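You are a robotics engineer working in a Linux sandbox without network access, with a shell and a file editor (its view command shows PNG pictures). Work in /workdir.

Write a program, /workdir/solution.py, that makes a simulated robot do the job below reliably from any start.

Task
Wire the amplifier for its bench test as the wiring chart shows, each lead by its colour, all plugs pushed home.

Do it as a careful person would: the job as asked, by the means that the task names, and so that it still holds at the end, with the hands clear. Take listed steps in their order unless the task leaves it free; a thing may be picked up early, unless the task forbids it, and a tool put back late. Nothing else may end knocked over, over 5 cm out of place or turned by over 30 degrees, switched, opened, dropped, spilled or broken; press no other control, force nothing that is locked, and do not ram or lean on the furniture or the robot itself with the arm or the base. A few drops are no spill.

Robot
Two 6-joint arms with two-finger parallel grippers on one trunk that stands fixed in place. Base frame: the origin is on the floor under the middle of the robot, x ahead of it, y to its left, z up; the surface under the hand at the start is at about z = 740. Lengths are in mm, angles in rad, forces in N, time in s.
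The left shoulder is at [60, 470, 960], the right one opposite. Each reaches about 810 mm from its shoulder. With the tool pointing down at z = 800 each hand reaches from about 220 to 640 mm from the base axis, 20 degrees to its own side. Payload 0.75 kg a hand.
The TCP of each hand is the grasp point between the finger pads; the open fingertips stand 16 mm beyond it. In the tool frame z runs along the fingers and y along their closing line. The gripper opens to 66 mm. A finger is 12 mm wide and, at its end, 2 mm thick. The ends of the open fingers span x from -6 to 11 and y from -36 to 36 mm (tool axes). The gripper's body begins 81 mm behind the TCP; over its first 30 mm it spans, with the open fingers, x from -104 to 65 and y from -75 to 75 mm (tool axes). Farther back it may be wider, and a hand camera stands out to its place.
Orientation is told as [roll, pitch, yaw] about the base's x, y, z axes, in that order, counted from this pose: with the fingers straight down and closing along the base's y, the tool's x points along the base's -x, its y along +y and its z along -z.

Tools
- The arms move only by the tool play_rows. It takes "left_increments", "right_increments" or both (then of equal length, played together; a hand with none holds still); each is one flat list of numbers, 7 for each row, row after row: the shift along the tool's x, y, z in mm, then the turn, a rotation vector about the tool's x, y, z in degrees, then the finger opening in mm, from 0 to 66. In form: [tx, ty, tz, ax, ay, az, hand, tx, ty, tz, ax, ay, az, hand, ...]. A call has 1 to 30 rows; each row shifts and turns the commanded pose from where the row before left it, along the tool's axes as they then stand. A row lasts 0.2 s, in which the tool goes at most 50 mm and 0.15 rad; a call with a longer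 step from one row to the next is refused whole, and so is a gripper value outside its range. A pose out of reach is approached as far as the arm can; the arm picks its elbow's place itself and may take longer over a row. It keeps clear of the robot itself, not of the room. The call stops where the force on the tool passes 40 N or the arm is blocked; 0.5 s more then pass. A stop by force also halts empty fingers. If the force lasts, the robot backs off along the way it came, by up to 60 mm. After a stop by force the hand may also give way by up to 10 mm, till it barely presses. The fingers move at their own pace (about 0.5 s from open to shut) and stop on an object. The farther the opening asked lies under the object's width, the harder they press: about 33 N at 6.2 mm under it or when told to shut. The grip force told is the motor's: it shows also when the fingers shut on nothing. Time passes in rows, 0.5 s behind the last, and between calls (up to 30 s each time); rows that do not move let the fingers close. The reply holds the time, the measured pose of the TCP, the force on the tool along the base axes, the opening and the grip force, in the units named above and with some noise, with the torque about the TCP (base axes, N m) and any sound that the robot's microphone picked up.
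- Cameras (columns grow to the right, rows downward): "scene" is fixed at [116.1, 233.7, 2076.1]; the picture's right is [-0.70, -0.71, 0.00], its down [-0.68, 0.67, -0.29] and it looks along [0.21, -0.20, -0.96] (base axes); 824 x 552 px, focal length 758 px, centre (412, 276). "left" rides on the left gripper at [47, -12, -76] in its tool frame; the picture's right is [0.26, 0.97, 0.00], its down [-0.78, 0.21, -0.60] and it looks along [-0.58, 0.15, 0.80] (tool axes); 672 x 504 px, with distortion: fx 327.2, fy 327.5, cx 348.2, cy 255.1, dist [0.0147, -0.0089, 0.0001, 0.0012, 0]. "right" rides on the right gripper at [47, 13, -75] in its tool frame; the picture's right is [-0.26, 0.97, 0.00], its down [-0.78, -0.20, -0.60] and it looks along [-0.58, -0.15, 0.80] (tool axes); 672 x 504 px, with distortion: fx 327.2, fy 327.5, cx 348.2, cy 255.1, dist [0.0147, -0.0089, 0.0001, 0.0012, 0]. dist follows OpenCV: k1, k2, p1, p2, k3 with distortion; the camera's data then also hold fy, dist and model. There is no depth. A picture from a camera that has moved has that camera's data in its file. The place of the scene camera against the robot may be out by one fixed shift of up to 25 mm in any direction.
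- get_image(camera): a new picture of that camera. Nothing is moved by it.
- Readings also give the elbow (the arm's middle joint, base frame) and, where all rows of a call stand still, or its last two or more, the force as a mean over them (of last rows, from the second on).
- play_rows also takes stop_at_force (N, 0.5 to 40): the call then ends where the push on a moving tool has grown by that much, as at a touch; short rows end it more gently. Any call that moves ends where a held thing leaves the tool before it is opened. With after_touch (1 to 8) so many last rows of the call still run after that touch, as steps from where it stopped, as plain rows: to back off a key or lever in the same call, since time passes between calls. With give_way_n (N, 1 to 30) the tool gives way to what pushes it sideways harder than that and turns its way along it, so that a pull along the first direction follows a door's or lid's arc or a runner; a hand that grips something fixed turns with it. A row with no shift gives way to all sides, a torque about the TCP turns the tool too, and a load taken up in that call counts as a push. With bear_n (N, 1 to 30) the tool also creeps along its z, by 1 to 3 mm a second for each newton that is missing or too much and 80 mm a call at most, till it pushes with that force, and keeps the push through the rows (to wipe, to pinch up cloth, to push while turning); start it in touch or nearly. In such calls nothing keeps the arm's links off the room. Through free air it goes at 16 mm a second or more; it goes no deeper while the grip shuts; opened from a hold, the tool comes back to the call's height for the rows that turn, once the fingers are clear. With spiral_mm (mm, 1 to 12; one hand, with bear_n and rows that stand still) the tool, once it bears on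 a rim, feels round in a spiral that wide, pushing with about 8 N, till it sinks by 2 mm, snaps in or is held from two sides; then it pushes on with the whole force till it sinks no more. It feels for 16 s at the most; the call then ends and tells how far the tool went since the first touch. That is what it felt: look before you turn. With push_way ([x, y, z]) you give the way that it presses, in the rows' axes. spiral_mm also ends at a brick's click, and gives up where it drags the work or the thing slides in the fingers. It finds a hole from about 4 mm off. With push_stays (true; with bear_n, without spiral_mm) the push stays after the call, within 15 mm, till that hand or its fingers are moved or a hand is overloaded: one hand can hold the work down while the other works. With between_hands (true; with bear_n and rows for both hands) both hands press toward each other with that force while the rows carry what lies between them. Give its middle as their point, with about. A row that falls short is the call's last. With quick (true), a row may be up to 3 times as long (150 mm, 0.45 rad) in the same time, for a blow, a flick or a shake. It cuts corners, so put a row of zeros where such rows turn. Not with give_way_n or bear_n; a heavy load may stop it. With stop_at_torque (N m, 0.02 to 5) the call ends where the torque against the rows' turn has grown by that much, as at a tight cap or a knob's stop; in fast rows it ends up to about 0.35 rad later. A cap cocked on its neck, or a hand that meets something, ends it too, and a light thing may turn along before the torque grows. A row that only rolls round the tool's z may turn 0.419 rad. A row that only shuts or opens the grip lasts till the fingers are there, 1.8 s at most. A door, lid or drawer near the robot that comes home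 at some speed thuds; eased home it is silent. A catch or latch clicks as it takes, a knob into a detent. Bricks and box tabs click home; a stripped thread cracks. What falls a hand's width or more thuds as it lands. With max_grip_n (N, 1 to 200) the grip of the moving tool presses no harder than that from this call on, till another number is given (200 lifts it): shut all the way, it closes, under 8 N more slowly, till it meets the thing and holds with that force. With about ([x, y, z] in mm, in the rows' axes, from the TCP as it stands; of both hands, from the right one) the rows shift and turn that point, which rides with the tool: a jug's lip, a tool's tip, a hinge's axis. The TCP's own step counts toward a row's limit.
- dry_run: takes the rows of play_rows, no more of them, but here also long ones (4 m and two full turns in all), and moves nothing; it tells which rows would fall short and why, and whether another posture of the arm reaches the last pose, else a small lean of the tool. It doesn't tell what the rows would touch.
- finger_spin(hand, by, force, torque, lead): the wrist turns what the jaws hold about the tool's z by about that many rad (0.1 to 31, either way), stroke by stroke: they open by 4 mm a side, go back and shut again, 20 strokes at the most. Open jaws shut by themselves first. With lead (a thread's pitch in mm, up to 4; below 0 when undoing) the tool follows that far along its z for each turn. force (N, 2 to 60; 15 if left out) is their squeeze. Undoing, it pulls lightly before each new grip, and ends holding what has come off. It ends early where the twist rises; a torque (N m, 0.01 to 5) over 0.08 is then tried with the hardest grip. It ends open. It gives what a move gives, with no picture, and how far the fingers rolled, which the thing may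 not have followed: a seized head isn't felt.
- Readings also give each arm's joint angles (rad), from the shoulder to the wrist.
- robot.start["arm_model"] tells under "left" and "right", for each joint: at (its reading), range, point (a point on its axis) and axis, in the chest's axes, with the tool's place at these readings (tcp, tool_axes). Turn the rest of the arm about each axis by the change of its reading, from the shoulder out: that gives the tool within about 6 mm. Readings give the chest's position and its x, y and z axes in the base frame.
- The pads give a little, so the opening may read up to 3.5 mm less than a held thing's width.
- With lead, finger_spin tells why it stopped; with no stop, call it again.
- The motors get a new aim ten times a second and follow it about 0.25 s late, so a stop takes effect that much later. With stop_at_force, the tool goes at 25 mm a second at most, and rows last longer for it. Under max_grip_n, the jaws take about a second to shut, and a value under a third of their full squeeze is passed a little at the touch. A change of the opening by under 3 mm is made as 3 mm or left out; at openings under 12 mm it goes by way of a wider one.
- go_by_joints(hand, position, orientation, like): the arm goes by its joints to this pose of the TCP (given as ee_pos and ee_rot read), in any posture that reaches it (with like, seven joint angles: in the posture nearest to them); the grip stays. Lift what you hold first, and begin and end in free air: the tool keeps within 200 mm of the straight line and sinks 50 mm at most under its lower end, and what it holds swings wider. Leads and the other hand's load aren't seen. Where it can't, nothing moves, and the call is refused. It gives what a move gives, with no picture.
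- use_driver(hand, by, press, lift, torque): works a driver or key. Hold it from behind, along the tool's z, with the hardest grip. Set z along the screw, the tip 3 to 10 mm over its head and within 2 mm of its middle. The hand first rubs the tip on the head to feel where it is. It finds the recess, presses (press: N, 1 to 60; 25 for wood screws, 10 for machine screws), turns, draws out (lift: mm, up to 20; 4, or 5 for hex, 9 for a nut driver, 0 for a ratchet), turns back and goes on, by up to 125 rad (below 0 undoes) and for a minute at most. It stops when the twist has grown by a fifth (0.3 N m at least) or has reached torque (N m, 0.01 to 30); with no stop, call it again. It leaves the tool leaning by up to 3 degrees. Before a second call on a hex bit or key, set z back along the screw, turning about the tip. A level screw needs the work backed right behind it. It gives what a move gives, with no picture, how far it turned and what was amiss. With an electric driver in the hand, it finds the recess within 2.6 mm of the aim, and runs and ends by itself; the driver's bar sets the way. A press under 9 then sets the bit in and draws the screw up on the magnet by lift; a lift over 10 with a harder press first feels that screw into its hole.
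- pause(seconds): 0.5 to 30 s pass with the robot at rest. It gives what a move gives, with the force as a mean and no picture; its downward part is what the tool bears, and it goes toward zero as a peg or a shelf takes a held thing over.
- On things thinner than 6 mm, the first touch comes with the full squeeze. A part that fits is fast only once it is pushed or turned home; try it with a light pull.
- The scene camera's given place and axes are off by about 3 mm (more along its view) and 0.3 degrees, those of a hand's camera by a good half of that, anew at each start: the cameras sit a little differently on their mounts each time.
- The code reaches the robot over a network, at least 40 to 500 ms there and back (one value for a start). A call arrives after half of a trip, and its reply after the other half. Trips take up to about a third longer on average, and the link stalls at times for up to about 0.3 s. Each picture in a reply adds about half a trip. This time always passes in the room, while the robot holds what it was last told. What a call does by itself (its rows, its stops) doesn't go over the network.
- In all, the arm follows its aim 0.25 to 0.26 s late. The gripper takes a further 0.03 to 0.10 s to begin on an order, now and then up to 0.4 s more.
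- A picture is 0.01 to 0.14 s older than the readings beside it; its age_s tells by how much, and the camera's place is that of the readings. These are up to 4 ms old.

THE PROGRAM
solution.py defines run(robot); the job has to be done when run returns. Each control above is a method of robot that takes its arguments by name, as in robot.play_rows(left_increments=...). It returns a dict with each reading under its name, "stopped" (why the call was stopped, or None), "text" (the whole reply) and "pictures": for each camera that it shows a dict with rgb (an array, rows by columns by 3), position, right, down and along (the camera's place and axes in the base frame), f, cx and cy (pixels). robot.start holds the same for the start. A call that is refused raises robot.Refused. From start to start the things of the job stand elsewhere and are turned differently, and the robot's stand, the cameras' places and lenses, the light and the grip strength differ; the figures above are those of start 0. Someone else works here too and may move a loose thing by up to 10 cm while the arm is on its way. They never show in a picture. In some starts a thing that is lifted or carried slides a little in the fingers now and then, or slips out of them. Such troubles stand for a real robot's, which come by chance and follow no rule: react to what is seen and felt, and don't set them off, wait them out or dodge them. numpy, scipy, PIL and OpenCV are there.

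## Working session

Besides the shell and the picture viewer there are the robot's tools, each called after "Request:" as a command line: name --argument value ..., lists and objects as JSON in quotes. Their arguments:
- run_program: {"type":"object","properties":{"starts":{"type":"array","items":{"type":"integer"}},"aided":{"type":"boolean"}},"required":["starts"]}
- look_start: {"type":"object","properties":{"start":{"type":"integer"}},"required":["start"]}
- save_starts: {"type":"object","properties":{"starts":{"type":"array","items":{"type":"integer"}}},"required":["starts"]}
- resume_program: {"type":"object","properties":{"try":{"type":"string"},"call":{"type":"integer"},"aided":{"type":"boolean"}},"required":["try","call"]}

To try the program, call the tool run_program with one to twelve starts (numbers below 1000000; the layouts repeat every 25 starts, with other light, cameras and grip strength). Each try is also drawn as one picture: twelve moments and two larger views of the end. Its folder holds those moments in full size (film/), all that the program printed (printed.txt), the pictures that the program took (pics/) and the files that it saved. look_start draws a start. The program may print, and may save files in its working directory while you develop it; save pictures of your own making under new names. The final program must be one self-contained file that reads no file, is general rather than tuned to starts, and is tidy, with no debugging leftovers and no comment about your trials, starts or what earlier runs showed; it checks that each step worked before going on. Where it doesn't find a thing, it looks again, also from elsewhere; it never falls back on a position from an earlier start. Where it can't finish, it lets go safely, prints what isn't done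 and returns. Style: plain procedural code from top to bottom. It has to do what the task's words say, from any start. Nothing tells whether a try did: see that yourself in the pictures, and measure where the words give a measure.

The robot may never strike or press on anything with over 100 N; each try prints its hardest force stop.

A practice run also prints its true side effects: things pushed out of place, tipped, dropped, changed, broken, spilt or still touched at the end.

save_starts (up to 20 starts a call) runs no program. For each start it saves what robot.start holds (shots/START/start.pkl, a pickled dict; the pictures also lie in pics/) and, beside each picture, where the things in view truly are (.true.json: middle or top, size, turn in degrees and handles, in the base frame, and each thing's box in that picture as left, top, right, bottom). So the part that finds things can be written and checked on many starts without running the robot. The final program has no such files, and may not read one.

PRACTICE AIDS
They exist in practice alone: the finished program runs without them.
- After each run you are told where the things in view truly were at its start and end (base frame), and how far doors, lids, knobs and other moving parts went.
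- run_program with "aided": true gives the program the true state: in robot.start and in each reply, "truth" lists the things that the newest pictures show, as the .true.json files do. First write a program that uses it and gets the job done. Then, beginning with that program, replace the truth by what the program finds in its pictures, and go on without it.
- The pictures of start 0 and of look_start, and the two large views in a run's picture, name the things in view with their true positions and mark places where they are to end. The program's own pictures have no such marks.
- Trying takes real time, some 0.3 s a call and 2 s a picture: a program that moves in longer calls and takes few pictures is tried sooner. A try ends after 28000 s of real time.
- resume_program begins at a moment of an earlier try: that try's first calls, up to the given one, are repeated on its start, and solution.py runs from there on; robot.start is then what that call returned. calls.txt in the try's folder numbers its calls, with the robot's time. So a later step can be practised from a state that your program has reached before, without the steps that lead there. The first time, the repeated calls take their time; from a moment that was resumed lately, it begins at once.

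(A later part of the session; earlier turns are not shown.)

Request:
run_program --starts '[39,40,41,42,43,44,45,46,49,56,57,82]'

```text
start 39: the program ran to its end; ended at 676 s after 510 calls; force stops 2, the hardest at 40 N; side effects: none; picture: runs/020_start39/film.png
truly, at the start (base frame, mm): red lead middle [514.0, 153.0, 744.0]; red plug middle [494.0, 15.0, 746.0], turned 143.0 degrees; red plug middle [460.0, 31.0, 746.0], turned 145.0 degrees; blue lead middle [476.0, 76.0, 743.0]; blue plug middle [437.0, -56.0, 746.0], turned 146.0 degrees; blue plug middle [402.0, -41.0, 746.0], turned -15.0 degrees; yellow lead middle [284.0, 150.0, 743.0]; yellow plug middle [319.0, 16.0, 746.0], turned 17.0 degrees; yellow plug middle [281.0, 12.0, 746.0], turned 17.0 degrees; green lead middle [397.0, -352.0, 743.0]; green plug middle [424.0, -208.0, 747.0], turned 3.0 degrees; green plug middle [386.0, -206.0, 747.0], turned 171.0 degrees; black lead middle [291.0, -346.0, 743.0]; black plug middle [313.0, -211.0, 746.0], turned 9.0 degrees; black plug middle [275.0, -211.0, 746.0], turned 168.0 degrees
truly, at the end (base frame, mm): red lead middle [452.0, 136.0, 760.0]; red plug middle [541.0, 20.0, 778.0], turned 92.0 degrees; red plug middle [541.0, 210.0, 778.0], turned -105.0 degrees; blue lead middle [493.0, 73.0, 756.0]; blue plug middle [541.0, -84.0, 778.0], turned -96.0 degrees; blue plug middle [541.0, 160.0, 778.0], turned -90.0 degrees; yellow lead middle [422.0, -13.0, 758.0]; yellow plug middle [541.0, 110.0, 778.0], turned 90.0 degrees; yellow plug middle [541.0, -136.0, 778.0], turned -91.0 degrees; green lead middle [411.0, -266.0, 756.0]; green plug middle [549.0, -340.0, 778.0], turned -89.0 degrees; green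 plug middle [549.0, -188.0, 778.0], turned -106.0 degrees; black lead middle [416.0, -344.0, 758.0]; black plug middle [539.0, -445.0, 778.0], turned -89.0 degrees; black plug middle [539.0, -240.0, 778.0], turned -87.0 degrees; finger link middle [368.0, -685.0, 778.0], turned 90.0 degrees
stopped in row 2 (left hand): the force on the tool passed its limit at 40 N (the readings are from after the stop); the commanded pose is now the measured one
stopped in row 2 (right hand): the force on the tool passed its limit at 40 N (the readings are from after the stop); the commanded pose is now the measured one
All ten plugs are home.

start 40: the program ran to its end; ended at 973 s after 607 calls; force stops 3, the hardest at 40 N; side effects: none; picture: runs/020_start40/film.png
truly, at the start (base frame, mm): red lead middle [480.0, 2.0, 743.0]; red plug middle [539.0, -121.0, 746.0], turned 31.0 degrees; red plug middle [504.0, -135.0, 746.0], turned -168.0 degrees; blue lead middle [420.0, 185.0, 743.0]; blue plug middle [428.0, 47.0, 746.0], turned 166.0 degrees; blue plug middle [390.0, 50.0, 746.0], turned 5.0 degrees; yellow lead middle [304.0, 85.0, 743.0]; yellow plug middle [306.0, -53.0, 746.0], turned 3.0 degrees; yellow plug middle [268.0, -48.0, 746.0], turned 3.0 degrees; green lead middle [478.0, -451.0, 743.0]; green plug middle [524.0, -313.0, 747.0], turned -4.0 degrees; green plug middle [487.0, -305.0, 747.0], turned 163.0 degrees; black lead middle [335.0, -238.0, 743.0]; black plug middle [425.0, -135.0, 746.0], turned -23.0 degrees; black plug middle [393.0, -115.0, 746.0], turned 137.0 degrees
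truly, at the end (base frame, mm): red lead middle [501.0, 130.0, 753.0]; red plug middle [541.0, 20.0, 778.0], turned 88.0 degrees; red plug middle [541.0, 210.0, 778.0], turned -92.0 degrees; blue lead middle [422.0, 37.0, 756.0]; blue plug middle [541.0, 160.0, 778.0], turned 136.0 degrees; blue plug middle [541.0, -84.0, 778.0], turned -90.0 degrees; yellow lead middle [438.0, -13.0, 761.0]; yellow plug middle [541.0, -136.0, 778.0], turned 82.0 degrees; yellow plug middle [541.0, 110.0, 778.0], turned 94.0 degrees; green lead middle [411.0, -264.0, 755.0]; green plug middle [549.0, -340.0, 778.0], turned -88.0 degrees; green plug middle [549.0, -188.0, 778.0], turned 90.0 degrees; black lead middle [416.0, -344.0, 756.0]; black plug middle [538.0, -445.0, 777.0], turned 43.0 degrees; black plug middle [539.0, -240.0, 778.0], turned -82.0 degrees; finger link middle [368.0, -685.0, 778.0], turned 90.0 degrees
stopped in row 2 (right hand): the force on the tool passed its limit at 40 N (the readings are from after the stop); the commanded pose is now the measured one
stopped in row 13 (left hand): the force on the tool passed its limit at 40 N (the readings are from after the stop); the commanded pose is now the measured one
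stopped in row 2 (left hand): the force on the tool passed its limit at 40 N (the readings are from after the stop); the commanded pose is now the measured one
All ten plugs are home.

start 41: the program ran to its end; ended at 922 s after 608 calls; force stops 0; side effects: none; picture: runs/020_start41/film.png
truly, at the start (base frame, mm): red lead middle [502.0, 86.0, 743.0]; red plug middle [486.0, -50.0, 746.0], turned -4.0 degrees; red plug middle [448.0, -41.0, 746.0], turned 4.0 degrees; blue lead middle [494.0, -35.0, 743.0]; blue plug middle [491.0, -164.0, 746.0], turned 153.0 degrees; blue plug middle [450.0, -173.0, 746.0], turned 165.0 degrees; yellow lead middle [377.0, 48.0, 743.0]; yellow plug middle [315.0, -76.0, 746.0], turned -25.0 degrees; yellow plug middle [283.0, -54.0, 746.0], turned -25.0 degrees; green lead middle [484.0, -406.0, 743.0]; green plug middle [494.0, -260.0, 747.0], turned 10.0 degrees; green plug middle [457.0, -262.0, 747.0], turned 177.0 degrees; black lead middle [302.0, -405.0, 743.0]; black plug middle [389.0, -300.0, 746.0], turned -21.0 degrees; black plug middle [356.0, -281.0, 746.0], turned 138.0 degrees; wiring chart middle [752.0, -94.0, 891.0], turned -90.0 degrees
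truly, at the end (base frame, mm): red lead middle [494.0, 118.0, 758.0]; red plug middle [541.0, 210.0, 778.0], turned -92.0 degrees; red plug middle [541.0, 20.0, 778.0], turned 90.0 degrees; blue lead middle [497.0, 57.0, 760.0]; blue plug middle [541.0, -84.0, 778.0], turned -88.0 degrees; blue plug middle [541.0, 160.0, 778.0], turned 90.0 degrees; yellow lead middle [444.0, -13.0, 760.0]; yellow plug middle [541.0, -136.0, 778.0], turned 171.0 degrees; yellow plug middle [541.0, 110.0, 778.0], turned 100.0 degrees; green lead middle [431.0, -310.0, 754.0]; green plug middle [549.0, -340.0, 778.0], turned -87.0 degrees; green plug middle [549.0, -188.0, 778.0], turned 65.0 degrees; black lead middle [448.0, -349.0, 757.0]; black plug middle [538.0, -445.0, 777.0], turned 1.0 degrees; black plug middle [539.0, -240.0, 778.0], turned 90.0 degrees; finger link middle [369.0, -685.0, 778.0], turned 90.0 degrees
All ten plugs are home.

start 42: the program ran to its end; ended at 657 s after 470 calls; force stops 0; side effects: none; picture: runs/020_start42/film.png
truly, at the start (base frame, mm): red lead middle [511.0, 18.0, 743.0]; red plug middle [538.0, -119.0, 746.0], turned 4.0 degrees; red plug middle [500.0, -116.0, 746.0], turned 165.0 degrees; blue lead middle [419.0, 21.0, 743.0]; blue plug middle [435.0, -116.0, 746.0], turned 169.0 degrees; blue plug middle [397.0, -115.0, 746.0], turned 8.0 degrees; yellow lead middle [314.0, 63.0, 743.0]; yellow plug middle [347.0, -72.0, 746.0], turned 16.0 degrees; yellow plug middle [309.0, -75.0, 746.0], turned 15.0 degrees; green lead middle [382.0, -327.0, 745.0]; green plug middle [479.0, -220.0, 747.0], turned -29.0 degrees; green plug middle [448.0, -198.0, 747.0], turned 138.0 degrees; black lead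 middle [458.0, -425.0, 743.0]; black plug middle [391.0, -306.0, 746.0], turned 48.0 degrees; black plug middle [361.0, -330.0, 746.0], turned -153.0 degrees; wiring chart middle [754.0, -207.0, 891.0], turned -86.0 degrees
truly, at the end (base frame, mm): red lead middle [502.0, 134.0, 754.0]; red plug middle [541.0, 20.0, 778.0], turned 90.0 degrees; red plug middle [541.0, 210.0, 778.0], turned -133.0 degrees; blue lead middle [471.0, 72.0, 760.0]; blue plug middle [541.0, -85.0, 778.0], turned -88.0 degrees; blue plug middle [541.0, 160.0, 778.0], turned -92.0 degrees; yellow lead middle [439.0, -13.0, 759.0]; yellow plug middle [541.0, -136.0, 778.0], turned -82.0 degrees; yellow plug middle [541.0, 110.0, 778.0], turned 92.0 degrees; green lead middle [447.0, -327.0, 759.0]; green plug middle [549.0, -340.0, 778.0], turned -90.0 degrees; green plug middle [549.0, -188.0, 778.0], turned 83.0 degrees; black lead middle [416.0, -346.0, 755.0]; black plug middle [538.0, -445.0, 777.0], turned -82.0 degrees; black plug middle [539.0, -240.0, 778.0], turned -85.0 degrees; finger link middle [368.0, -685.0, 778.0], turned 90.0 degrees
All ten plugs are home.

start 43: the program ran to its end; ended at 625 s after 442 calls; force stops 0; side effects: none; picture: runs/020_start43/film.png
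truly, at the start (base frame, mm): red lead middle [381.0, 35.0, 743.0]; red plug middle [470.0, -69.0, 746.0], turned -156.0 degrees; red plug middle [439.0, -91.0, 746.0], turned -156.0 degrees; blue lead middle [368.0, 130.0, 743.0]; blue plug middle [401.0, -3.0, 747.0], turned -140.0 degrees; blue plug middle [363.0, -10.0, 746.0], turned 18.0 degrees; yellow lead middle [268.0, 209.0, 743.0]; yellow plug middle [313.0, 79.0, 746.0], turned 25.0 degrees; yellow plug middle [275.0, 71.0, 746.0], turned 26.0 degrees; green lead middle [407.0, -316.0, 745.0]; green plug middle [506.0, -208.0, 747.0], turned -29.0 degrees; green plug middle [474.0, -187.0, 747.0], turned -27.0 degrees; black lead middle [376.0, -327.0, 743.0]; black plug middle [335.0, -198.0, 746.0], turned 34.0 degrees; black plug middle [301.0, -214.0, 746.0], turned -165.0 degrees; wiring chart middle [753.0, -153.0, 891.0], turned -94.0 degrees
truly, at the end (base frame, mm): red lead middle [444.0, 146.0, 756.0]; red plug middle [541.0, 70.0, 778.0], turned 91.0 degrees; red plug middle [541.0, 260.0, 778.0], turned -92.0 degrees; blue lead middle [441.0, 92.0, 759.0]; blue plug middle [541.0, -34.0, 778.0], turned 89.0 degrees; blue plug middle [541.0, 210.0, 778.0], turned 110.0 degrees; yellow lead middle [421.0, 37.0, 759.0]; yellow plug middle [541.0, 160.0, 778.0], turned 111.0 degrees; yellow plug middle [541.0, -87.0, 778.0], turned -88.0 degrees; green lead middle [464.0, -264.0, 757.0]; green plug middle [549.0, -138.0, 778.0], turned 86.0 degrees; green plug middle [549.0, -290.0, 778.0], turned -88.0 degrees; black lead middle [491.0, -292.0, 753.0]; black plug middle [539.0, -190.0, 778.0], turned 129.0 degrees; black plug middle [539.0, -395.0, 778.0], turned -90.0 degrees; finger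 link middle [368.0, -635.0, 778.0], turned 90.0 degrees
All ten plugs are home.

start 44: the program ran to its end; ended at 688 s after 496 calls; force stops 1, the hardest at 40 N; side effects: none; picture: runs/020_start44/film.png
truly, at the start (base frame, mm): red lead middle [451.0, 183.0, 743.0]; red plug middle [523.0, 65.0, 746.0], turned 34.0 degrees; red plug middle [488.0, 50.0, 746.0], turned 30.0 degrees; blue lead middle [355.0, 24.0, 746.0]; blue plug middle [397.0, -106.0, 746.0], turned 178.0 degrees; blue plug middle [359.0, -111.0, 746.0], turned 18.0 degrees; yellow lead middle [374.0, 157.0, 743.0]; yellow plug middle [330.0, 27.0, 746.0], turned -19.0 degrees; yellow plug middle [295.0, 42.0, 746.0], turned -18.0 degrees; green lead middle [525.0, -311.0, 744.0]; green plug middle [509.0, -166.0, 747.0], turned 39.0 degrees; green plug middle [477.0, -187.0, 747.0], turned -153.0 degrees; black lead middle [406.0, -412.0, 743.0]; black plug middle [357.0, -285.0, 746.0], turned 39.0 degrees; black plug middle [324.0, -304.0, 746.0], turned -161.0 degrees
truly, at the end (base frame, mm): red lead middle [442.0, 104.0, 758.0]; red plug middle [541.0, 20.0, 778.0], turned 90.0 degrees; red plug middle [541.0, 210.0, 778.0], turned -92.0 degrees; blue lead middle [448.0, 38.0, 758.0]; blue plug middle [541.0, -84.0, 778.0], turned -91.0 degrees; blue plug middle [541.0, 160.0, 778.0], turned -94.0 degrees; yellow lead middle [436.0, 1.0, 758.0]; yellow plug middle [541.0, -136.0, 778.0], turned 6.0 degrees; yellow plug middle [541.0, 110.0, 778.0], turned -92.0 degrees; green lead middle [434.0, -290.0, 755.0]; green plug middle [549.0, -188.0, 778.0], turned 73.0 degrees; green plug middle [549.0, -340.0, 778.0], turned -89.0 degrees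; black lead middle [416.0, -344.0, 757.0]; black plug middle [538.0, -445.0, 777.0], turned -79.0 degrees; black plug middle [539.0, -240.0, 778.0], turned -89.0 degrees; finger link middle [368.0, -685.0, 778.0], turned 90.0 degrees
stopped in row 2 (right hand): the force on the tool passed its limit at 40 N (the readings are from after the stop); the commanded pose is now the measured one
All ten plugs are home.

start 45: the program ran to its end; ended at 640 s after 472 calls; force stops 0; side effects: none; picture: runs/020_start45/film.png
truly, at the start (base frame, mm): red lead middle [427.0, 167.0, 743.0]; red plug middle [452.0, 31.0, 746.0], turned 11.0 degrees; red plug middle [416.0, 31.0, 746.0], turned 167.0 degrees; blue lead middle [388.0, 144.0, 744.0]; blue plug middle [372.0, 7.0, 746.0], turned -1.0 degrees; blue plug middle [336.0, 17.0, 746.0], turned -7.0 degrees; yellow lead middle [313.0, 132.0, 743.0]; yellow plug middle [291.0, -5.0, 746.0], turned -7.0 degrees; yellow plug middle [255.0, 7.0, 746.0], turned -7.0 degrees; green lead middle [327.0, -219.0, 743.0]; green plug middle [416.0, -103.0, 747.0], turned -21.0 degrees; green plug middle [383.0, -84.0, 747.0], turned 145.0 degrees; black lead middle [340.0, -281.0, 744.0]; black plug middle [329.0, -145.0, 747.0], turned -27.0 degrees; black plug middle [293.0, -153.0, 746.0], turned -178.0 degrees; wiring chart middle [701.0, -90.0, 891.0], turned -87.0 degrees
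truly, at the end (base frame, mm): red lead middle [445.0, 199.0, 756.0]; red plug middle [491.0, 70.0, 778.0], turned 93.0 degrees; red plug middle [491.0, 260.0, 778.0], turned -90.0 degrees; blue lead middle [394.0, 88.0, 757.0]; blue plug middle [491.0, -34.0, 778.0], turned 89.0 degrees; blue plug middle [491.0, 210.0, 778.0], turned -94.0 degrees; yellow lead middle [371.0, 38.0, 758.0]; yellow plug middle [491.0, 160.0, 778.0], turned -92.0 degrees; yellow plug middle [491.0, -86.0, 778.0], turned -92.0 degrees; green lead middle [360.0, -216.0, 756.0]; green plug middle [499.0, -290.0, 778.0], turned -88.0 degrees; green plug middle [499.0, -138.0, 778.0], turned -25.0 degrees; black lead middle [393.0, -301.0, 760.0]; black plug middle [489.0, -190.0, 778.0], turned -89.0 degrees; black plug middle [489.0, -395.0, 778.0], turned -90.0 degrees; finger link middle [318.0, -635.0, 778.0], turned 90.0 degrees
All ten plugs are home.

start 46: the program ran to its end; ended at 587 s after 463 calls; force stops 1, the hardest at 40 N; side effects: none; picture: runs/020_start46/film.png
truly, at the start (base frame, mm): red lead middle [520.0, 179.0, 744.0]; red plug middle [525.0, 40.0, 746.0], turned -3.0 degrees; red plug middle [488.0, 50.0, 746.0], turned 156.0 degrees; blue lead middle [429.0, 217.0, 743.0]; blue plug middle [392.0, 84.0, 746.0], turned 147.0 degrees; blue plug middle [357.0, 99.0, 746.0], turned -14.0 degrees; yellow lead middle [310.0, 62.0, 743.0]; yellow plug middle [342.0, -75.0, 746.0], turned 8.0 degrees; yellow plug middle [304.0, -74.0, 746.0], turned 8.0 degrees; green lead middle [343.0, -220.0, 743.0]; green plug middle [437.0, -109.0, 747.0], turned -26.0 degrees; green plug middle [405.0, -88.0, 747.0], turned 141.0 degrees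; black lead middle [471.0, -356.0, 743.0]; black plug middle [484.0, -220.0, 746.0], turned 12.0 degrees; black plug middle [446.0, -222.0, 746.0], turned 172.0 degrees
truly, at the end (base frame, mm): red lead middle [436.0, 169.0, 758.0]; red plug middle [541.0, 70.0, 778.0], turned 90.0 degrees; red plug middle [541.0, 260.0, 778.0], turned -91.0 degrees; blue lead middle [439.0, 87.0, 757.0]; blue plug middle [541.0, -34.0, 778.0], turned 92.0 degrees; blue plug middle [541.0, 210.0, 778.0], turned 143.0 degrees; yellow lead middle [441.0, 38.0, 759.0]; yellow plug middle [541.0, -86.0, 778.0], turned -87.0 degrees; yellow plug middle [541.0, 160.0, 778.0], turned -98.0 degrees; green lead middle [410.0, -216.0, 756.0]; green plug middle [549.0, -290.0, 778.0], turned -88.0 degrees; green plug middle [549.0, -138.0, 778.0], turned 12.0 degrees; black lead middle [431.0, -293.0, 757.0]; black plug middle [539.0, -190.0, 778.0], turned 88.0 degrees; black plug middle [538.0, -395.0, 777.0], turned -82.0 degrees; finger link middle [368.0, -635.0, 778.0], turned 90.0 degrees
stopped in row 2 (left hand): the force on the tool passed its limit at 40 N (the readings are from after the stop); the commanded pose is now the measured one
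All ten plugs are home.

start 49: the program ran to its end; ended at 703 s after 474 calls; force stops 2, the hardest at 40 N; side effects: none; picture: runs/020_start49/film.png
truly, at the start (base frame, mm): red lead middle [451.0, 165.0, 744.0]; red plug middle [506.0, 36.0, 746.0], turned -175.0 degrees; red plug middle [462.0, 29.0, 746.0], turned -167.0 degrees; blue lead middle [471.0, 156.0, 743.0]; blue plug middle [415.0, 30.0, 747.0], turned -126.0 degrees; blue plug middle [384.0, 51.0, 746.0], turned -16.0 degrees; yellow lead middle [254.0, 54.0, 743.0]; yellow plug middle [310.0, -72.0, 746.0], turned 26.0 degrees; yellow plug middle [273.0, -83.0, 746.0], turned -174.0 degrees; green lead middle [475.0, -247.0, 743.0]; green plug middle [479.0, -101.0, 747.0], turned 12.0 degrees; green plug middle [441.0, -105.0, 747.0], turned 180.0 degrees; black lead middle [335.0, -278.0, 743.0]; black plug middle [395.0, -156.0, 746.0], turned -8.0 degrees; black plug middle [359.0, -144.0, 746.0], turned 151.0 degrees; wiring chart middle [759.0, -64.0, 891.0], turned -86.0 degrees
truly, at the end (base frame, mm): red lead middle [437.0, 167.0, 754.0]; red plug middle [541.0, 70.0, 778.0], turned 144.0 degrees; red plug middle [541.0, 260.0, 778.0], turned -91.0 degrees; blue lead middle [422.0, 96.0, 759.0]; blue plug middle [541.0, 210.0, 778.0], turned -118.0 degrees; blue plug middle [541.0, -34.0, 778.0], turned -91.0 degrees; yellow lead middle [421.0, 38.0, 759.0]; yellow plug middle [541.0, 160.0, 778.0], turned -106.0 degrees; yellow plug middle [541.0, -87.0, 778.0], turned -88.0 degrees; green lead middle [460.0, -257.0, 767.0]; green plug middle [549.0, -138.0, 778.0], turned -90.0 degrees; green plug middle [549.0, -290.0, 778.0], turned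 -90.0 degrees; black lead middle [420.0, -304.0, 758.0]; black plug middle [538.0, -395.0, 778.0], turned -92.0 degrees; black plug middle [539.0, -190.0, 778.0], turned 87.0 degrees; finger link middle [368.0, -635.0, 778.0], turned 90.0 degrees
stopped in row 2 (right hand): the force on the tool passed its limit at 40 N (the readings are from after the stop); the commanded pose is now the measured one
stopped in row 2 (left hand): the force on the tool passed its limit at 40 N (the readings are from after the stop); the commanded pose is now the measured one
All ten plugs are home.

start 56: the program ran to its end; ended at 729 s after 493 calls; force stops 0; side effects: none; picture: runs/020_start56/film.png
truly, at the start (base frame, mm): red lead middle [448.0, 137.0, 743.0]; red plug middle [508.0, 12.0, 746.0], turned 28.0 degrees; red plug middle [471.0, 1.0, 746.0], turned 173.0 degrees; blue lead middle [474.0, -52.0, 743.0]; blue plug middle [500.0, -179.0, 746.0], turned 134.0 degrees; blue plug middle [469.0, -156.0, 746.0], turned -28.0 degrees; yellow lead middle [390.0, -97.0, 743.0]; yellow plug middle [428.0, -230.0, 746.0], turned 18.0 degrees; yellow plug middle [391.0, -235.0, 746.0], turned 18.0 degrees; green lead middle [515.0, -447.0, 743.0]; green plug middle [514.0, -300.0, 747.0], turned 14.0 degrees; green plug middle [477.0, -306.0, 747.0], turned -179.0 degrees; black lead middle [433.0, -442.0, 743.0]; black plug middle [377.0, -318.0, 746.0], turned 42.0 degrees; black plug middle [345.0, -339.0, 746.0], turned -157.0 degrees
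truly, at the end (base frame, mm): red lead middle [435.0, 92.0, 759.0]; red plug middle [541.0, 160.0, 778.0], turned -148.0 degrees; red plug middle [541.0, -30.0, 778.0], turned 89.0 degrees; blue lead middle [489.0, 1.0, 757.0]; blue plug middle [541.0, -135.0, 778.0], turned -88.0 degrees; blue plug middle [541.0, 110.0, 778.0], turned 87.0 degrees; yellow lead middle [444.0, -62.0, 759.0]; yellow plug middle [541.0, -186.0, 778.0], turned 94.0 degrees; yellow plug middle [541.0, 59.0, 778.0], turned -90.0 degrees; green lead middle [426.0, -317.0, 756.0]; green plug middle [549.0, -238.0, 778.0], turned 85.0 degrees; green plug middle [549.0, -390.0, 778.0], turned -91.0 degrees; black lead middle [451.0, -421.0, 770.0]; black plug middle [539.0, -495.0, 778.0], turned 90.0 degrees; black plug middle [539.0, -290.0, 778.0], turned 91.0 degrees; finger link middle [368.0, -735.0, 778.0], turned 90.0 degrees
All ten plugs are home.

start 57: the program ran to its end; ended at 607 s after 469 calls; force stops 0; side effects: none; picture: runs/020_start57/film.png
truly, at the start (base frame, mm): red lead middle [513.0, -50.0, 743.0]; red plug middle [482.0, -186.0, 746.0], turned -24.0 degrees; red plug middle [451.0, -165.0, 746.0], turned 137.0 degrees; blue lead middle [368.0, 157.0, 743.0]; blue plug middle [383.0, 19.0, 746.0], turned 169.0 degrees; blue plug middle [345.0, 20.0, 746.0], turned 8.0 degrees; yellow lead middle [286.0, 37.0, 743.0]; yellow plug middle [335.0, -93.0, 746.0], turned 23.0 degrees; yellow plug middle [298.0, -101.0, 746.0], turned 23.0 degrees; green lead middle [465.0, -447.0, 743.0]; green plug middle [524.0, -313.0, 747.0], turned -10.0 degrees; green plug middle [488.0, -302.0, 747.0], turned 157.0 degrees; black lead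 middle [306.0, -378.0, 743.0]; black plug middle [346.0, -248.0, 746.0], turned 0.0 degrees; black plug middle [309.0, -242.0, 746.0], turned 160.0 degrees
truly, at the end (base frame, mm): red lead middle [509.0, 124.0, 762.0]; red plug middle [541.0, 20.0, 778.0], turned -91.0 degrees; red plug middle [541.0, 210.0, 778.0], turned -96.0 degrees; blue lead middle [446.0, 66.0, 764.0]; blue plug middle [541.0, 160.0, 778.0], turned 178.0 degrees; blue plug middle [541.0, -84.0, 778.0], turned -92.0 degrees; yellow lead middle [438.0, -12.0, 761.0]; yellow plug middle [541.0, -136.0, 777.0], turned -175.0 degrees; yellow plug middle [541.0, 110.0, 778.0], turned 91.0 degrees; green lead middle [427.0, -311.0, 756.0]; green plug middle [549.0, -340.0, 778.0], turned -89.0 degrees; green plug middle [549.0, -188.0, 778.0], turned -89.0 degrees; black lead middle [416.0, -343.0, 756.0]; black plug middle [538.0, -445.0, 777.0], turned -86.0 degrees; black plug middle [539.0, -240.0, 778.0], turned -88.0 degrees; finger link middle [368.0, -685.0, 778.0], turned 90.0 degrees
All ten plugs are home.

start 82: the program ran to its end; ended at 1213 s after 677 calls; force stops 1, the hardest at 44 N; side effects: none; picture: runs/020_start82/film.png
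truly, at the start (base frame, mm): red lead middle [513.0, -50.0, 743.0]; red plug middle [483.0, -186.0, 746.0], turned -24.0 degrees; red plug middle [451.0, -165.0, 746.0], turned 137.0 degrees; blue lead middle [368.0, 157.0, 743.0]; blue plug middle [383.0, 20.0, 746.0], turned 169.0 degrees; blue plug middle [345.0, 21.0, 746.0], turned 8.0 degrees; yellow lead middle [286.0, 37.0, 743.0]; yellow plug middle [335.0, -92.0, 746.0], turned 23.0 degrees; yellow plug middle [298.0, -101.0, 746.0], turned 23.0 degrees; green lead middle [465.0, -446.0, 743.0]; green plug middle [524.0, -313.0, 747.0], turned -10.0 degrees; green plug middle [488.0, -302.0, 747.0], turned 157.0 degrees; black lead middle [306.0, -378.0, 743.0]; black plug middle [346.0, -248.0, 746.0], turned 0.0 degrees; black plug middle [309.0, -242.0, 746.0], turned 160.0 degrees
truly, at the end (base frame, mm): red lead middle [505.0, 119.0, 755.0]; red plug middle [541.0, 20.0, 778.0], turned -91.0 degrees; red plug middle [541.0, 210.0, 778.0], turned -90.0 degrees; blue lead middle [445.0, 65.0, 764.0]; blue plug middle [541.0, 160.0, 778.0], turned 108.0 degrees; blue plug middle [541.0, -84.0, 778.0], turned -92.0 degrees; yellow lead middle [438.0, -12.0, 761.0]; yellow plug middle [541.0, -136.0, 778.0], turned 153.0 degrees; yellow plug middle [541.0, 110.0, 778.0], turned 82.0 degrees; green lead middle [411.0, -272.0, 755.0]; green plug middle [549.0, -340.0, 778.0], turned -89.0 degrees; green plug middle [549.0, -188.0, 778.0], turned -89.0 degrees; black lead middle [498.0, -360.0, 760.0]; black plug middle [539.0, -445.0, 778.0], turned -90.0 degrees; black plug middle [539.0, -240.0, 778.0], turned -87.0 degrees; finger link middle [369.0, -685.0, 778.0], turned 90.0 degrees
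the black plug isn't where it was
the black plug isn't where it was
the black plug isn't where it was
the black plug isn't where it was
stopped in row 2 (right hand): the force on the tool passed its limit at 44 N (the readings are from after the stop); the commanded pose is now the measured one
the black plug isn't where it was
the black plug isn't where it was
the black plug isn't where it was
something is in the fingers' way at the black plug
the black plug isn't where it was
the black plug isn't where it was
the black plug isn't where it was
the black plug isn't where it was
the black plug isn't where it was
something is in the fingers' way at the black plug
the black plug isn't where it was
the black plug isn't where it was
All ten plugs are home.
```

```bash
cd /workdir && cp -r src bak/src020 && cat > dev/t32.py <<'PY'
# pushes round the snap: depth and felt force
import re,sys,glob
import numpy as np
for run in sys.argv[1:]:
 for d in sorted(glob.glob(f'runs/{run}*')):
  print('#####',d);S=[];name='';cur=None
  for l in open(d+'/trace.txt'):
    if 'PIC' in l and 'close' in l: name=l.strip()[4:];S=[]
    if l.startswith('     c'):
        Fv=np.array([float(x) for x in re.search(r'F \[(.*?)\]',l)[1].split(',')]);cur=(Fv,'snap' in l,'pop' in l,'stopped' in l)
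        if cur[3] and name: S.append((np.nan,'STOP',*cur))
    m=re.match(r'\s+pin \[(.*?)\] \[(.*?)\] (\S+)',l)
    if m and name and m[3]!='None': S.append((float(m[1].split()[0]),'%.0f'%float(m[3]),*cur))
    if l.startswith(('   HOME','   FAILED','!!')) and name and S:
        k=[i for i,s in enumerate(S) if s[3]];k=k[0] if k else len(S)-2
        print('%-20s'%name,' '.join(f"{s[0]:.1f}F{s[1]}[{np.linalg.norm(s[2]):.0f}]"+'*'*s[3]+'POP'*s[4] for s in S[max(k-2,0):]),l.split()[0]);S=[]
        if 'FAILED' not in l: name=''
PY
python3 dev/t32.py 020
```

```text
##### runs/020_start39
26 close tester A    10.1F12[25] 10.8F16[24] 14.6F19[26]* 14.8F19[28] 14.7F2[18] HOME
34 close CH1         9.7F9[30] 10.0F12[28] 13.6F16[24]* 14.2F16[22] nanFSTOP[9] !!
40 close trigger OUT 23.9F16[21] 28.0F16[17] 30.6F16[23]* 30.8F16[32] 30.5F2[14] HOME
45 close TRIG        20.8F16[31] 27.8F19[11] 30.7F19[28]* 30.9F19[34] 30.8F2[15] HOME
50 close battery OUT 7.1F24[32] 7.6F24[23] 11.9F26[27]* nanFSTOP[6] !!
56 close DC          4.7F6[24] 5.9F9[28] 9.6F12[21]* 9.9F16[30] 9.7F2[17] HOME
61 close tester B    10.7F12[17] 11.7F16[28] 14.5F19[20]* 16.1F19[27] 16.3F19[34] 16.1F2[18] HOME
69 close CH3         9.8F9[30] 10.3F12[26] 14.1F16[22]* 14.4F16[34] 14.5F2[9] HOME
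74 close tester REF  10.4F16[26] 11.1F19[23] 14.8F22[23]* 15.1F22[34] 15.1F2[8] HOME
82 close REF         10.7F12[29] 12.0F16[23] 13.9F16[23]* 15.0F16[30] 14.9F2[7] HOME
##### runs/020_start40
24 close tester A    9.9F16[28] 11.7F16[20] 12.9F16[21]* 14.1F16[28] 14.1F16[27] 13.9F2[13] HOME
36 close CH1         10.4F24[16] 10.4F26[20] 10.9F29[19] 11.0F2[10] FAILED
38 close CH1         10.4F24[19] 12.5F26[30] 15.0F26[33]* 15.0F2[20] HOME
43 close TRIG        25.8F19[26] 30.2F19[12] 32.5F19[11]* 32.7F19[32] 32.5F2[6] HOME
52 close trigger OUT 24.3F19[6] 26.3F19[23] 31.1F19[27]* nanFSTOP[5] !!
58 close battery OUT 5.0F9[23] 5.9F12[28] 9.8F16[23]* 10.0F16[32] 9.8F2[16] HOME
63 close DC          5.5F9[18] 6.1F12[23] 9.5F16[18]* 9.7F16[28] 9.5F2[11] HOME
76 close tester B    9.6F22[24] 9.7F24[23] 13.7F26[15]* nanFSTOP[6] !!
85 close CH3         10.0F12[30] 10.3F16[29] 14.2F19[20]* 14.6F19[38] 14.5F2[22] HOME
90 close tester REF  9.3F9[27] 12.7F12[23] 14.5F12[36]* 14.4F2[10] HOME
98 close REF         9.5F9[22] 10.2F12[22] 13.5F16[21]* 14.6F16[29] 14.3F2[17] HOME
##### runs/020_start41
26 close tester A    9.9F12[20] 10.9F16[22] 15.1F19[22]* 15.3F19[32] 15.1F2[12] HOME
34 close CH1         9.8F12[26] 12.3F16[26] 14.2F16[32]* 14.1F2[14] HOME
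42 close tester B    11.6F12[27] 11.7F16[35] 15.9F19[15]* 16.2F19[33] 16.1F2[15] HOME
58 close CH3         10.3F16[18] 12.5F16[23] 14.1F16[34]* 14.1F2[23] HOME
63 close TRIG        20.0F16[8] 26.1F19[25] 30.4F19[29]* 30.9F19[39] 31.0F2[22] HOME
68 close trigger OUT 24.4F16[20] 27.8F16[22] 30.0F16[25]* 30.0F16[30] 29.8F2[16] HOME
77 close battery OUT 4.4F9[19] 4.7F12[30] 8.2F16[20]* 8.7F16[30] 8.6F2[17] HOME
82 close DC          5.8F24[31] 6.5F26[28] 11.3F29[20]* 14.7F29[38] 14.7F2[18] HOME
87 close tester REF  10.1F6[26] 11.0F9[31] 15.1F12[18]* 15.4F16[36] 15.2F2[16] HOME
99 close REF         9.4F12[27] 11.2F16[23] 13.3F16[24]* 14.1F16[31] 13.9F2[17] HOME
##### runs/020_start42
26 close tester A    10.0F6[23] 11.0F9[29] 14.2F12[19]* 15.3F16[33] 15.3F2[5] HOME
36 close CH1         9.8F9[18] 10.4F12[32] 13.3F16[22]* 14.6F16[37] 14.3F2[17] HOME
41 close tester B    9.8F6[21] 10.5F9[24] 14.0F12[15]* 15.2F16[32] 15.0F2[18] HOME
46 close CH3         9.5F19[11] 10.6F22[13] 15.0F24[33]* 14.9F2[17] HOME
51 close trigger OUT 23.8F19[7] 25.3F19[24] 28.8F19[20]* 31.0F19[33] 30.9F2[22] HOME
56 close TRIG        24.9F12[20] 27.5F16[22] 30.5F16[24]* 30.8F16[34] 30.7F2[19] HOME
61 close tester REF  10.1F9[22] 11.0F12[32] 13.6F16[12]* 15.0F16[26] 15.1F16[31] 15.1F2[8] HOME
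66 close REF         8.9F9[22] 9.9F9[27] 14.1F12[22]* 15.0F16[32] 14.9F2[9] HOME
72 close battery OUT 4.5F12[26] 6.8F16[21] 8.5F16[28]* 8.6F16[29] 8.7F2[12] HOME
77 close DC          4.9F6[25] 5.9F9[24] 8.7F12[21]* 10.0F16[33] 10.0F2[18] HOME
##### runs/020_start43
21 close tester A    10.1F9[24] 10.9F12[24] 14.2F16[19]* 14.8F16[24] 14.9F16[25] 14.7F2[12] HOME
26 close CH1         10.4F12[28] 11.3F16[30] 15.1F19[24]* 15.3F19[37] 15.1F2[19] HOME
31 close tester B    10.7F9[25] 13.2F12[22] 14.9F12[29]* 14.8F2[13] HOME
36 close CH3         9.6F9[35] 10.1F12[26] 13.1F16[19]* 14.4F16[36] 14.3F2[18] HOME
41 close trigger OUT 25.9F12[28] 28.3F12[27] 30.3F12[23]* 30.4F16[36] 30.2F2[7] HOME
46 close TRIG        27.3F16[20] 28.0F19[24] 30.4F22[17]* 30.8F22[26] 30.6F2[20] HOME
51 close battery OUT 5.4F9[25] 7.7F12[18] 8.9F12[20]* 9.9F16[26] 10.0F16[28] 9.9F2[12] HOME
56 close DC          5.6F12[29] 8.1F16[22] 10.1F16[29]* 10.3F16[36] 10.3F2[14] HOME
61 close tester REF  10.8F12[21] 13.3F16[22] 15.2F16[29]* 14.9F2[15] HOME
69 close REF         10.8F12[31] 11.2F16[29] 15.3F19[21]* 15.6F19[39] 15.5F2[18] HOME
##### runs/020_start44
24 close trigger OUT 20.3F16[31] 25.6F19[8] 30.5F19[25]* 31.1F19[30] 31.0F2[15] HOME
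32 close TRIG        23.6F16[23] 27.5F16[8] 30.8F16[26]* 31.0F16[33] 30.7F2[13] HOME
37 close tester A    10.0F9[23] 10.8F12[24] 13.8F16[21]* 15.2F16[27] 15.4F16[31] 15.4F2[16] HOME
45 close CH1         10.7F9[28] 12.5F12[27] 15.3F12[32]* 15.3F2[17] HOME
50 close tester B    9.9F9[27] 10.1F12[30] 13.6F16[20]* 14.2F16[29] 14.2F16[31] 14.0F2[16] HOME
55 close CH3         11.0F26[27] 13.5F29[17] 18.1F29[20]* nanFSTOP[3] !!
61 close battery OUT 5.9F9[27] 6.2F12[28] 9.9F16[18]* 10.1F16[31] 10.0F2[16] HOME
66 close DC          4.9F6[26] 5.7F9[25] 9.7F12[20]* 10.0F16[36] 10.0F2[21] HOME
71 close tester REF  10.9F12[30] 11.7F16[28] 15.5F19[31]* 15.4F2[11] HOME
79 close REF         10.6F16[12] 12.5F19[13] 14.5F19[21]* 16.0F19[36] 15.9F2[20] HOME
##### runs/020_start45
21 close tester A    9.3F9[21] 10.0F12[23] 13.5F16[18]* 14.8F16[27] 14.9F16[31] 14.8F2[13] HOME
29 close CH1         9.5F9[22] 10.9F12[28] 14.1F12[22]* 15.1F16[36] 15.0F2[16] HOME
34 close battery OUT 5.5F19[22] 5.9F22[26] 11.4F24[21]* 13.1F24[31] 13.1F2[17] HOME
42 close DC          5.3F9[17] 5.8F12[28] 9.6F16[21]* 9.9F16[28] 9.7F2[12] HOME
47 close trigger OUT 23.3F16[20] 28.1F16[18] 30.2F16[31]* 30.0F2[23] HOME
52 close TRIG        20.1F16[28] 25.8F19[15] 30.3F19[25]* 30.6F19[36] 30.4F2[12] HOME
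57 close tester B    10.6F12[32] 10.7F16[27] 14.8F19[20]* 15.7F19[31] 15.5F2[13] HOME
62 close CH3         9.8F9[26] 10.8F12[23] 14.7F16[23]* 15.2F16[38] 14.8F2[19] HOME
67 close tester REF  9.6F9[23] 10.2F12[23] 14.6F16[19]* 15.1F16[28] 15.0F2[15] HOME
75 close REF         10.2F12[28] 12.8F12[22] 14.8F12[33]* 14.6F2[3] HOME
##### runs/020_start46
24 close tester A    10.2F9[26] 10.6F12[26] 14.4F16[19]* 14.6F16[32] 14.4F2[13] HOME
32 close CH1         9.8F12[26] 10.4F16[31] 14.3F19[16]* 14.6F19[36] 14.6F2[10] HOME
37 close battery OUT 4.6F6[23] 5.3F9[25] 8.5F12[18]* 9.5F16[27] 9.6F16[30] 9.5F2[13] HOME
42 close DC          6.1F6[26] 6.9F9[29] 10.6F12[17]* 10.8F16[34] 10.7F2[15] HOME
47 close trigger OUT 26.9F16[11] 27.0F16[20] 29.5F19[16]* 30.5F19[32] 30.4F2[20] HOME
52 close TRIG        27.0F12[23] 28.9F12[24] 30.8F12[27]* 30.9F16[33] 31.0F2[11] HOME
57 close tester B    9.0F9[22] 10.1F12[28] 14.3F16[24]* 14.5F16[25] 14.5F2[12] HOME
62 close CH3         11.0F16[17] 11.7F19[19] 14.7F22[17]* nanFSTOP[11] !!
68 close tester REF  9.2F9[25] 10.5F12[30] 13.0F12[23]* 14.8F16[32] 14.8F2[18] HOME
73 close REF         10.4F12[29] 10.9F16[25] 14.5F19[20]* 15.0F19[29] 14.7F2[15] HOME
##### runs/020_start49
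21 close tester A    11.5F12[33] 11.9F16[27] 16.0F19[22]* 16.5F19[34] 16.5F2[17] HOME
26 close CH1         10.1F12[30] 10.5F16[38] 14.2F19[16]* 14.3F19[27] 14.1F2[6] HOME
31 close battery OUT 6.9F22[22] 8.5F24[26] 13.8F24[23]* nanFSTOP[6] !!
37 close DC          6.0F9[26] 8.5F12[21] 10.5F12[24]* 10.7F16[32] 10.8F2[13] HOME
42 close trigger OUT 20.7F16[29] 25.0F19[12] 29.5F19[21]* 31.1F19[30] 31.0F2[15] HOME
47 close TRIG        23.9F19[15] 26.7F19[24] 31.0F19[26]* 31.2F19[36] 31.2F2[16] HOME
57 close tester B    9.1F9[16] 10.0F12[30] 14.2F16[14]* 14.5F16[33] 14.3F2[12] HOME
62 close CH3         11.1F26[16] 13.3F29[25] 14.9F29[21]* nanFSTOP[6] !!
68 close tester REF  11.2F12[34] 11.4F16[16] 15.0F19[9]* 16.6F19[34] 16.4F2[19] HOME
77 close REF         9.9F9[25] 10.4F12[30] 13.5F16[20]* 14.8F16[30] 15.1F2[12] HOME
##### runs/020_start56
21 close tester A    10.3F19[12] 11.3F22[12] 15.1F24[14]* 16.1F24[40] 16.0F2[22] HOME
29 close CH1         9.6F9[33] 10.7F12[21] 14.1F16[19]* 14.6F16[38] 14.6F2[7] HOME
37 close tester B    9.1F12[25] 9.8F16[30] 13.6F19[22]* 14.1F19[35] 14.0F2[17] HOME
45 close CH3         10.0F9[21] 12.8F12[22] 14.8F12[30]* 14.7F2[10] HOME
50 close tester REF  13.0F19[14] 13.3F19[27] 15.5F22[29]* 15.7F2[24] HOME
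55 close REF         11.0F9[29] 13.2F12[23] 15.2F12[29]* 15.2F2[19] HOME
60 close trigger OUT 20.7F16[28] 25.5F19[9] 30.6F19[23]* 31.2F19[33] 31.0F2[16] HOME
65 close TRIG        24.9F16[23] 28.3F16[22] 30.8F16[25]* 30.8F16[29] 30.7F2[17] HOME
77 close battery OUT 5.2F6[17] 5.7F6[23] 8.8F9[20]* 10.3F16[28] 10.6F16[37] 10.6F2[18] HOME
82 close DC          5.5F6[27] 6.0F9[28] 9.7F12[20]* 10.3F16[27] 10.4F16[28] 10.4F2[15] HOME
##### runs/020_start57
21 close tester B    10.1F6[23] 10.2F9[31] 12.9F12[23]* 14.3F16[28] 14.3F16[30] 14.3F2[14] HOME
29 close CH3         9.1F12[23] 9.6F16[30] 13.5F19[23]* 13.6F19[35] 13.6F2[8] HOME
37 close tester A    9.5F9[27] 12.6F12[21] 14.2F12[25]* 14.4F16[32] 14.3F2[10] HOME
45 close CH1         10.4F12[28] 11.5F16[26] 14.9F19[35]* 14.6F2[13] HOME
50 close tester REF  10.1F12[30] 12.1F16[29] 14.5F16[30]* 14.6F2[14] HOME
55 close REF         10.6F9[32] 11.3F12[22] 14.3F16[30]* 14.2F2[19] HOME
60 close TRIG        23.3F16[22] 27.1F16[20] 30.4F16[22]* 30.6F16[36] 30.3F2[20] HOME
65 close trigger OUT 24.3F12[22] 27.8F12[17] 30.2F12[25]* 30.4F16[32] 30.4F2[16] HOME
70 close battery OUT 5.3F9[23] 7.0F9[20] 8.9F9[23]* 9.2F16[28] 9.3F2[16] HOME
75 close DC          4.9F9[21] 7.8F12[20] 9.7F12[24]* 9.8F16[36] 9.7F2[17] HOME
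##### runs/020_start82
21 close tester B    9.0F6[21] 9.9F9[28] 13.4F12[22]* 14.4F16[28] 14.4F16[28] 14.3F2[14] HOME
29 close CH3         8.6F9[27] 11.7F12[24] 13.6F12[28]* 13.9F16[34] 13.8F2[25] HOME
37 close tester A    10.5F9[24] 11.4F12[27] 15.1F16[24]* 15.3F16[30] 15.2F2[15] HOME
45 close CH1         11.6F16[14] 13.7F19[14] 15.5F19[35]* 15.8F2[9] HOME
50 close tester REF  12.7F24[16] 12.7F26[20] 13.3F29[18] 12.4F2[11] FAILED
52 close tester REF  10.2F6[26] 11.0F9[30] 14.6F12[21]* 15.7F16[36] 15.7F2[16] HOME
57 close REF         9.7F12[23] 12.2F16[23] 14.2F16[30]* 14.3F2[8] HOME
62 close TRIG        25.9F12[15] 26.9F12[20] 30.1F16[20]* 30.4F16[28] 30.4F2[9] HOME
67 close trigger OUT 23.4F12[17] 24.5F12[23] 28.7F16[20]* 30.0F16[30] 29.9F2[15] HOME
133 close DC         4.3F12[21] 7.4F16[22] 9.0F16[27]* 9.2F16[23] 9.2F2[14] HOME
142 close battery OUT 5.4F2[24] 5.9F6[26] 9.0F9[15]* 10.2F16[33] 10.1F2[22] HOME
```

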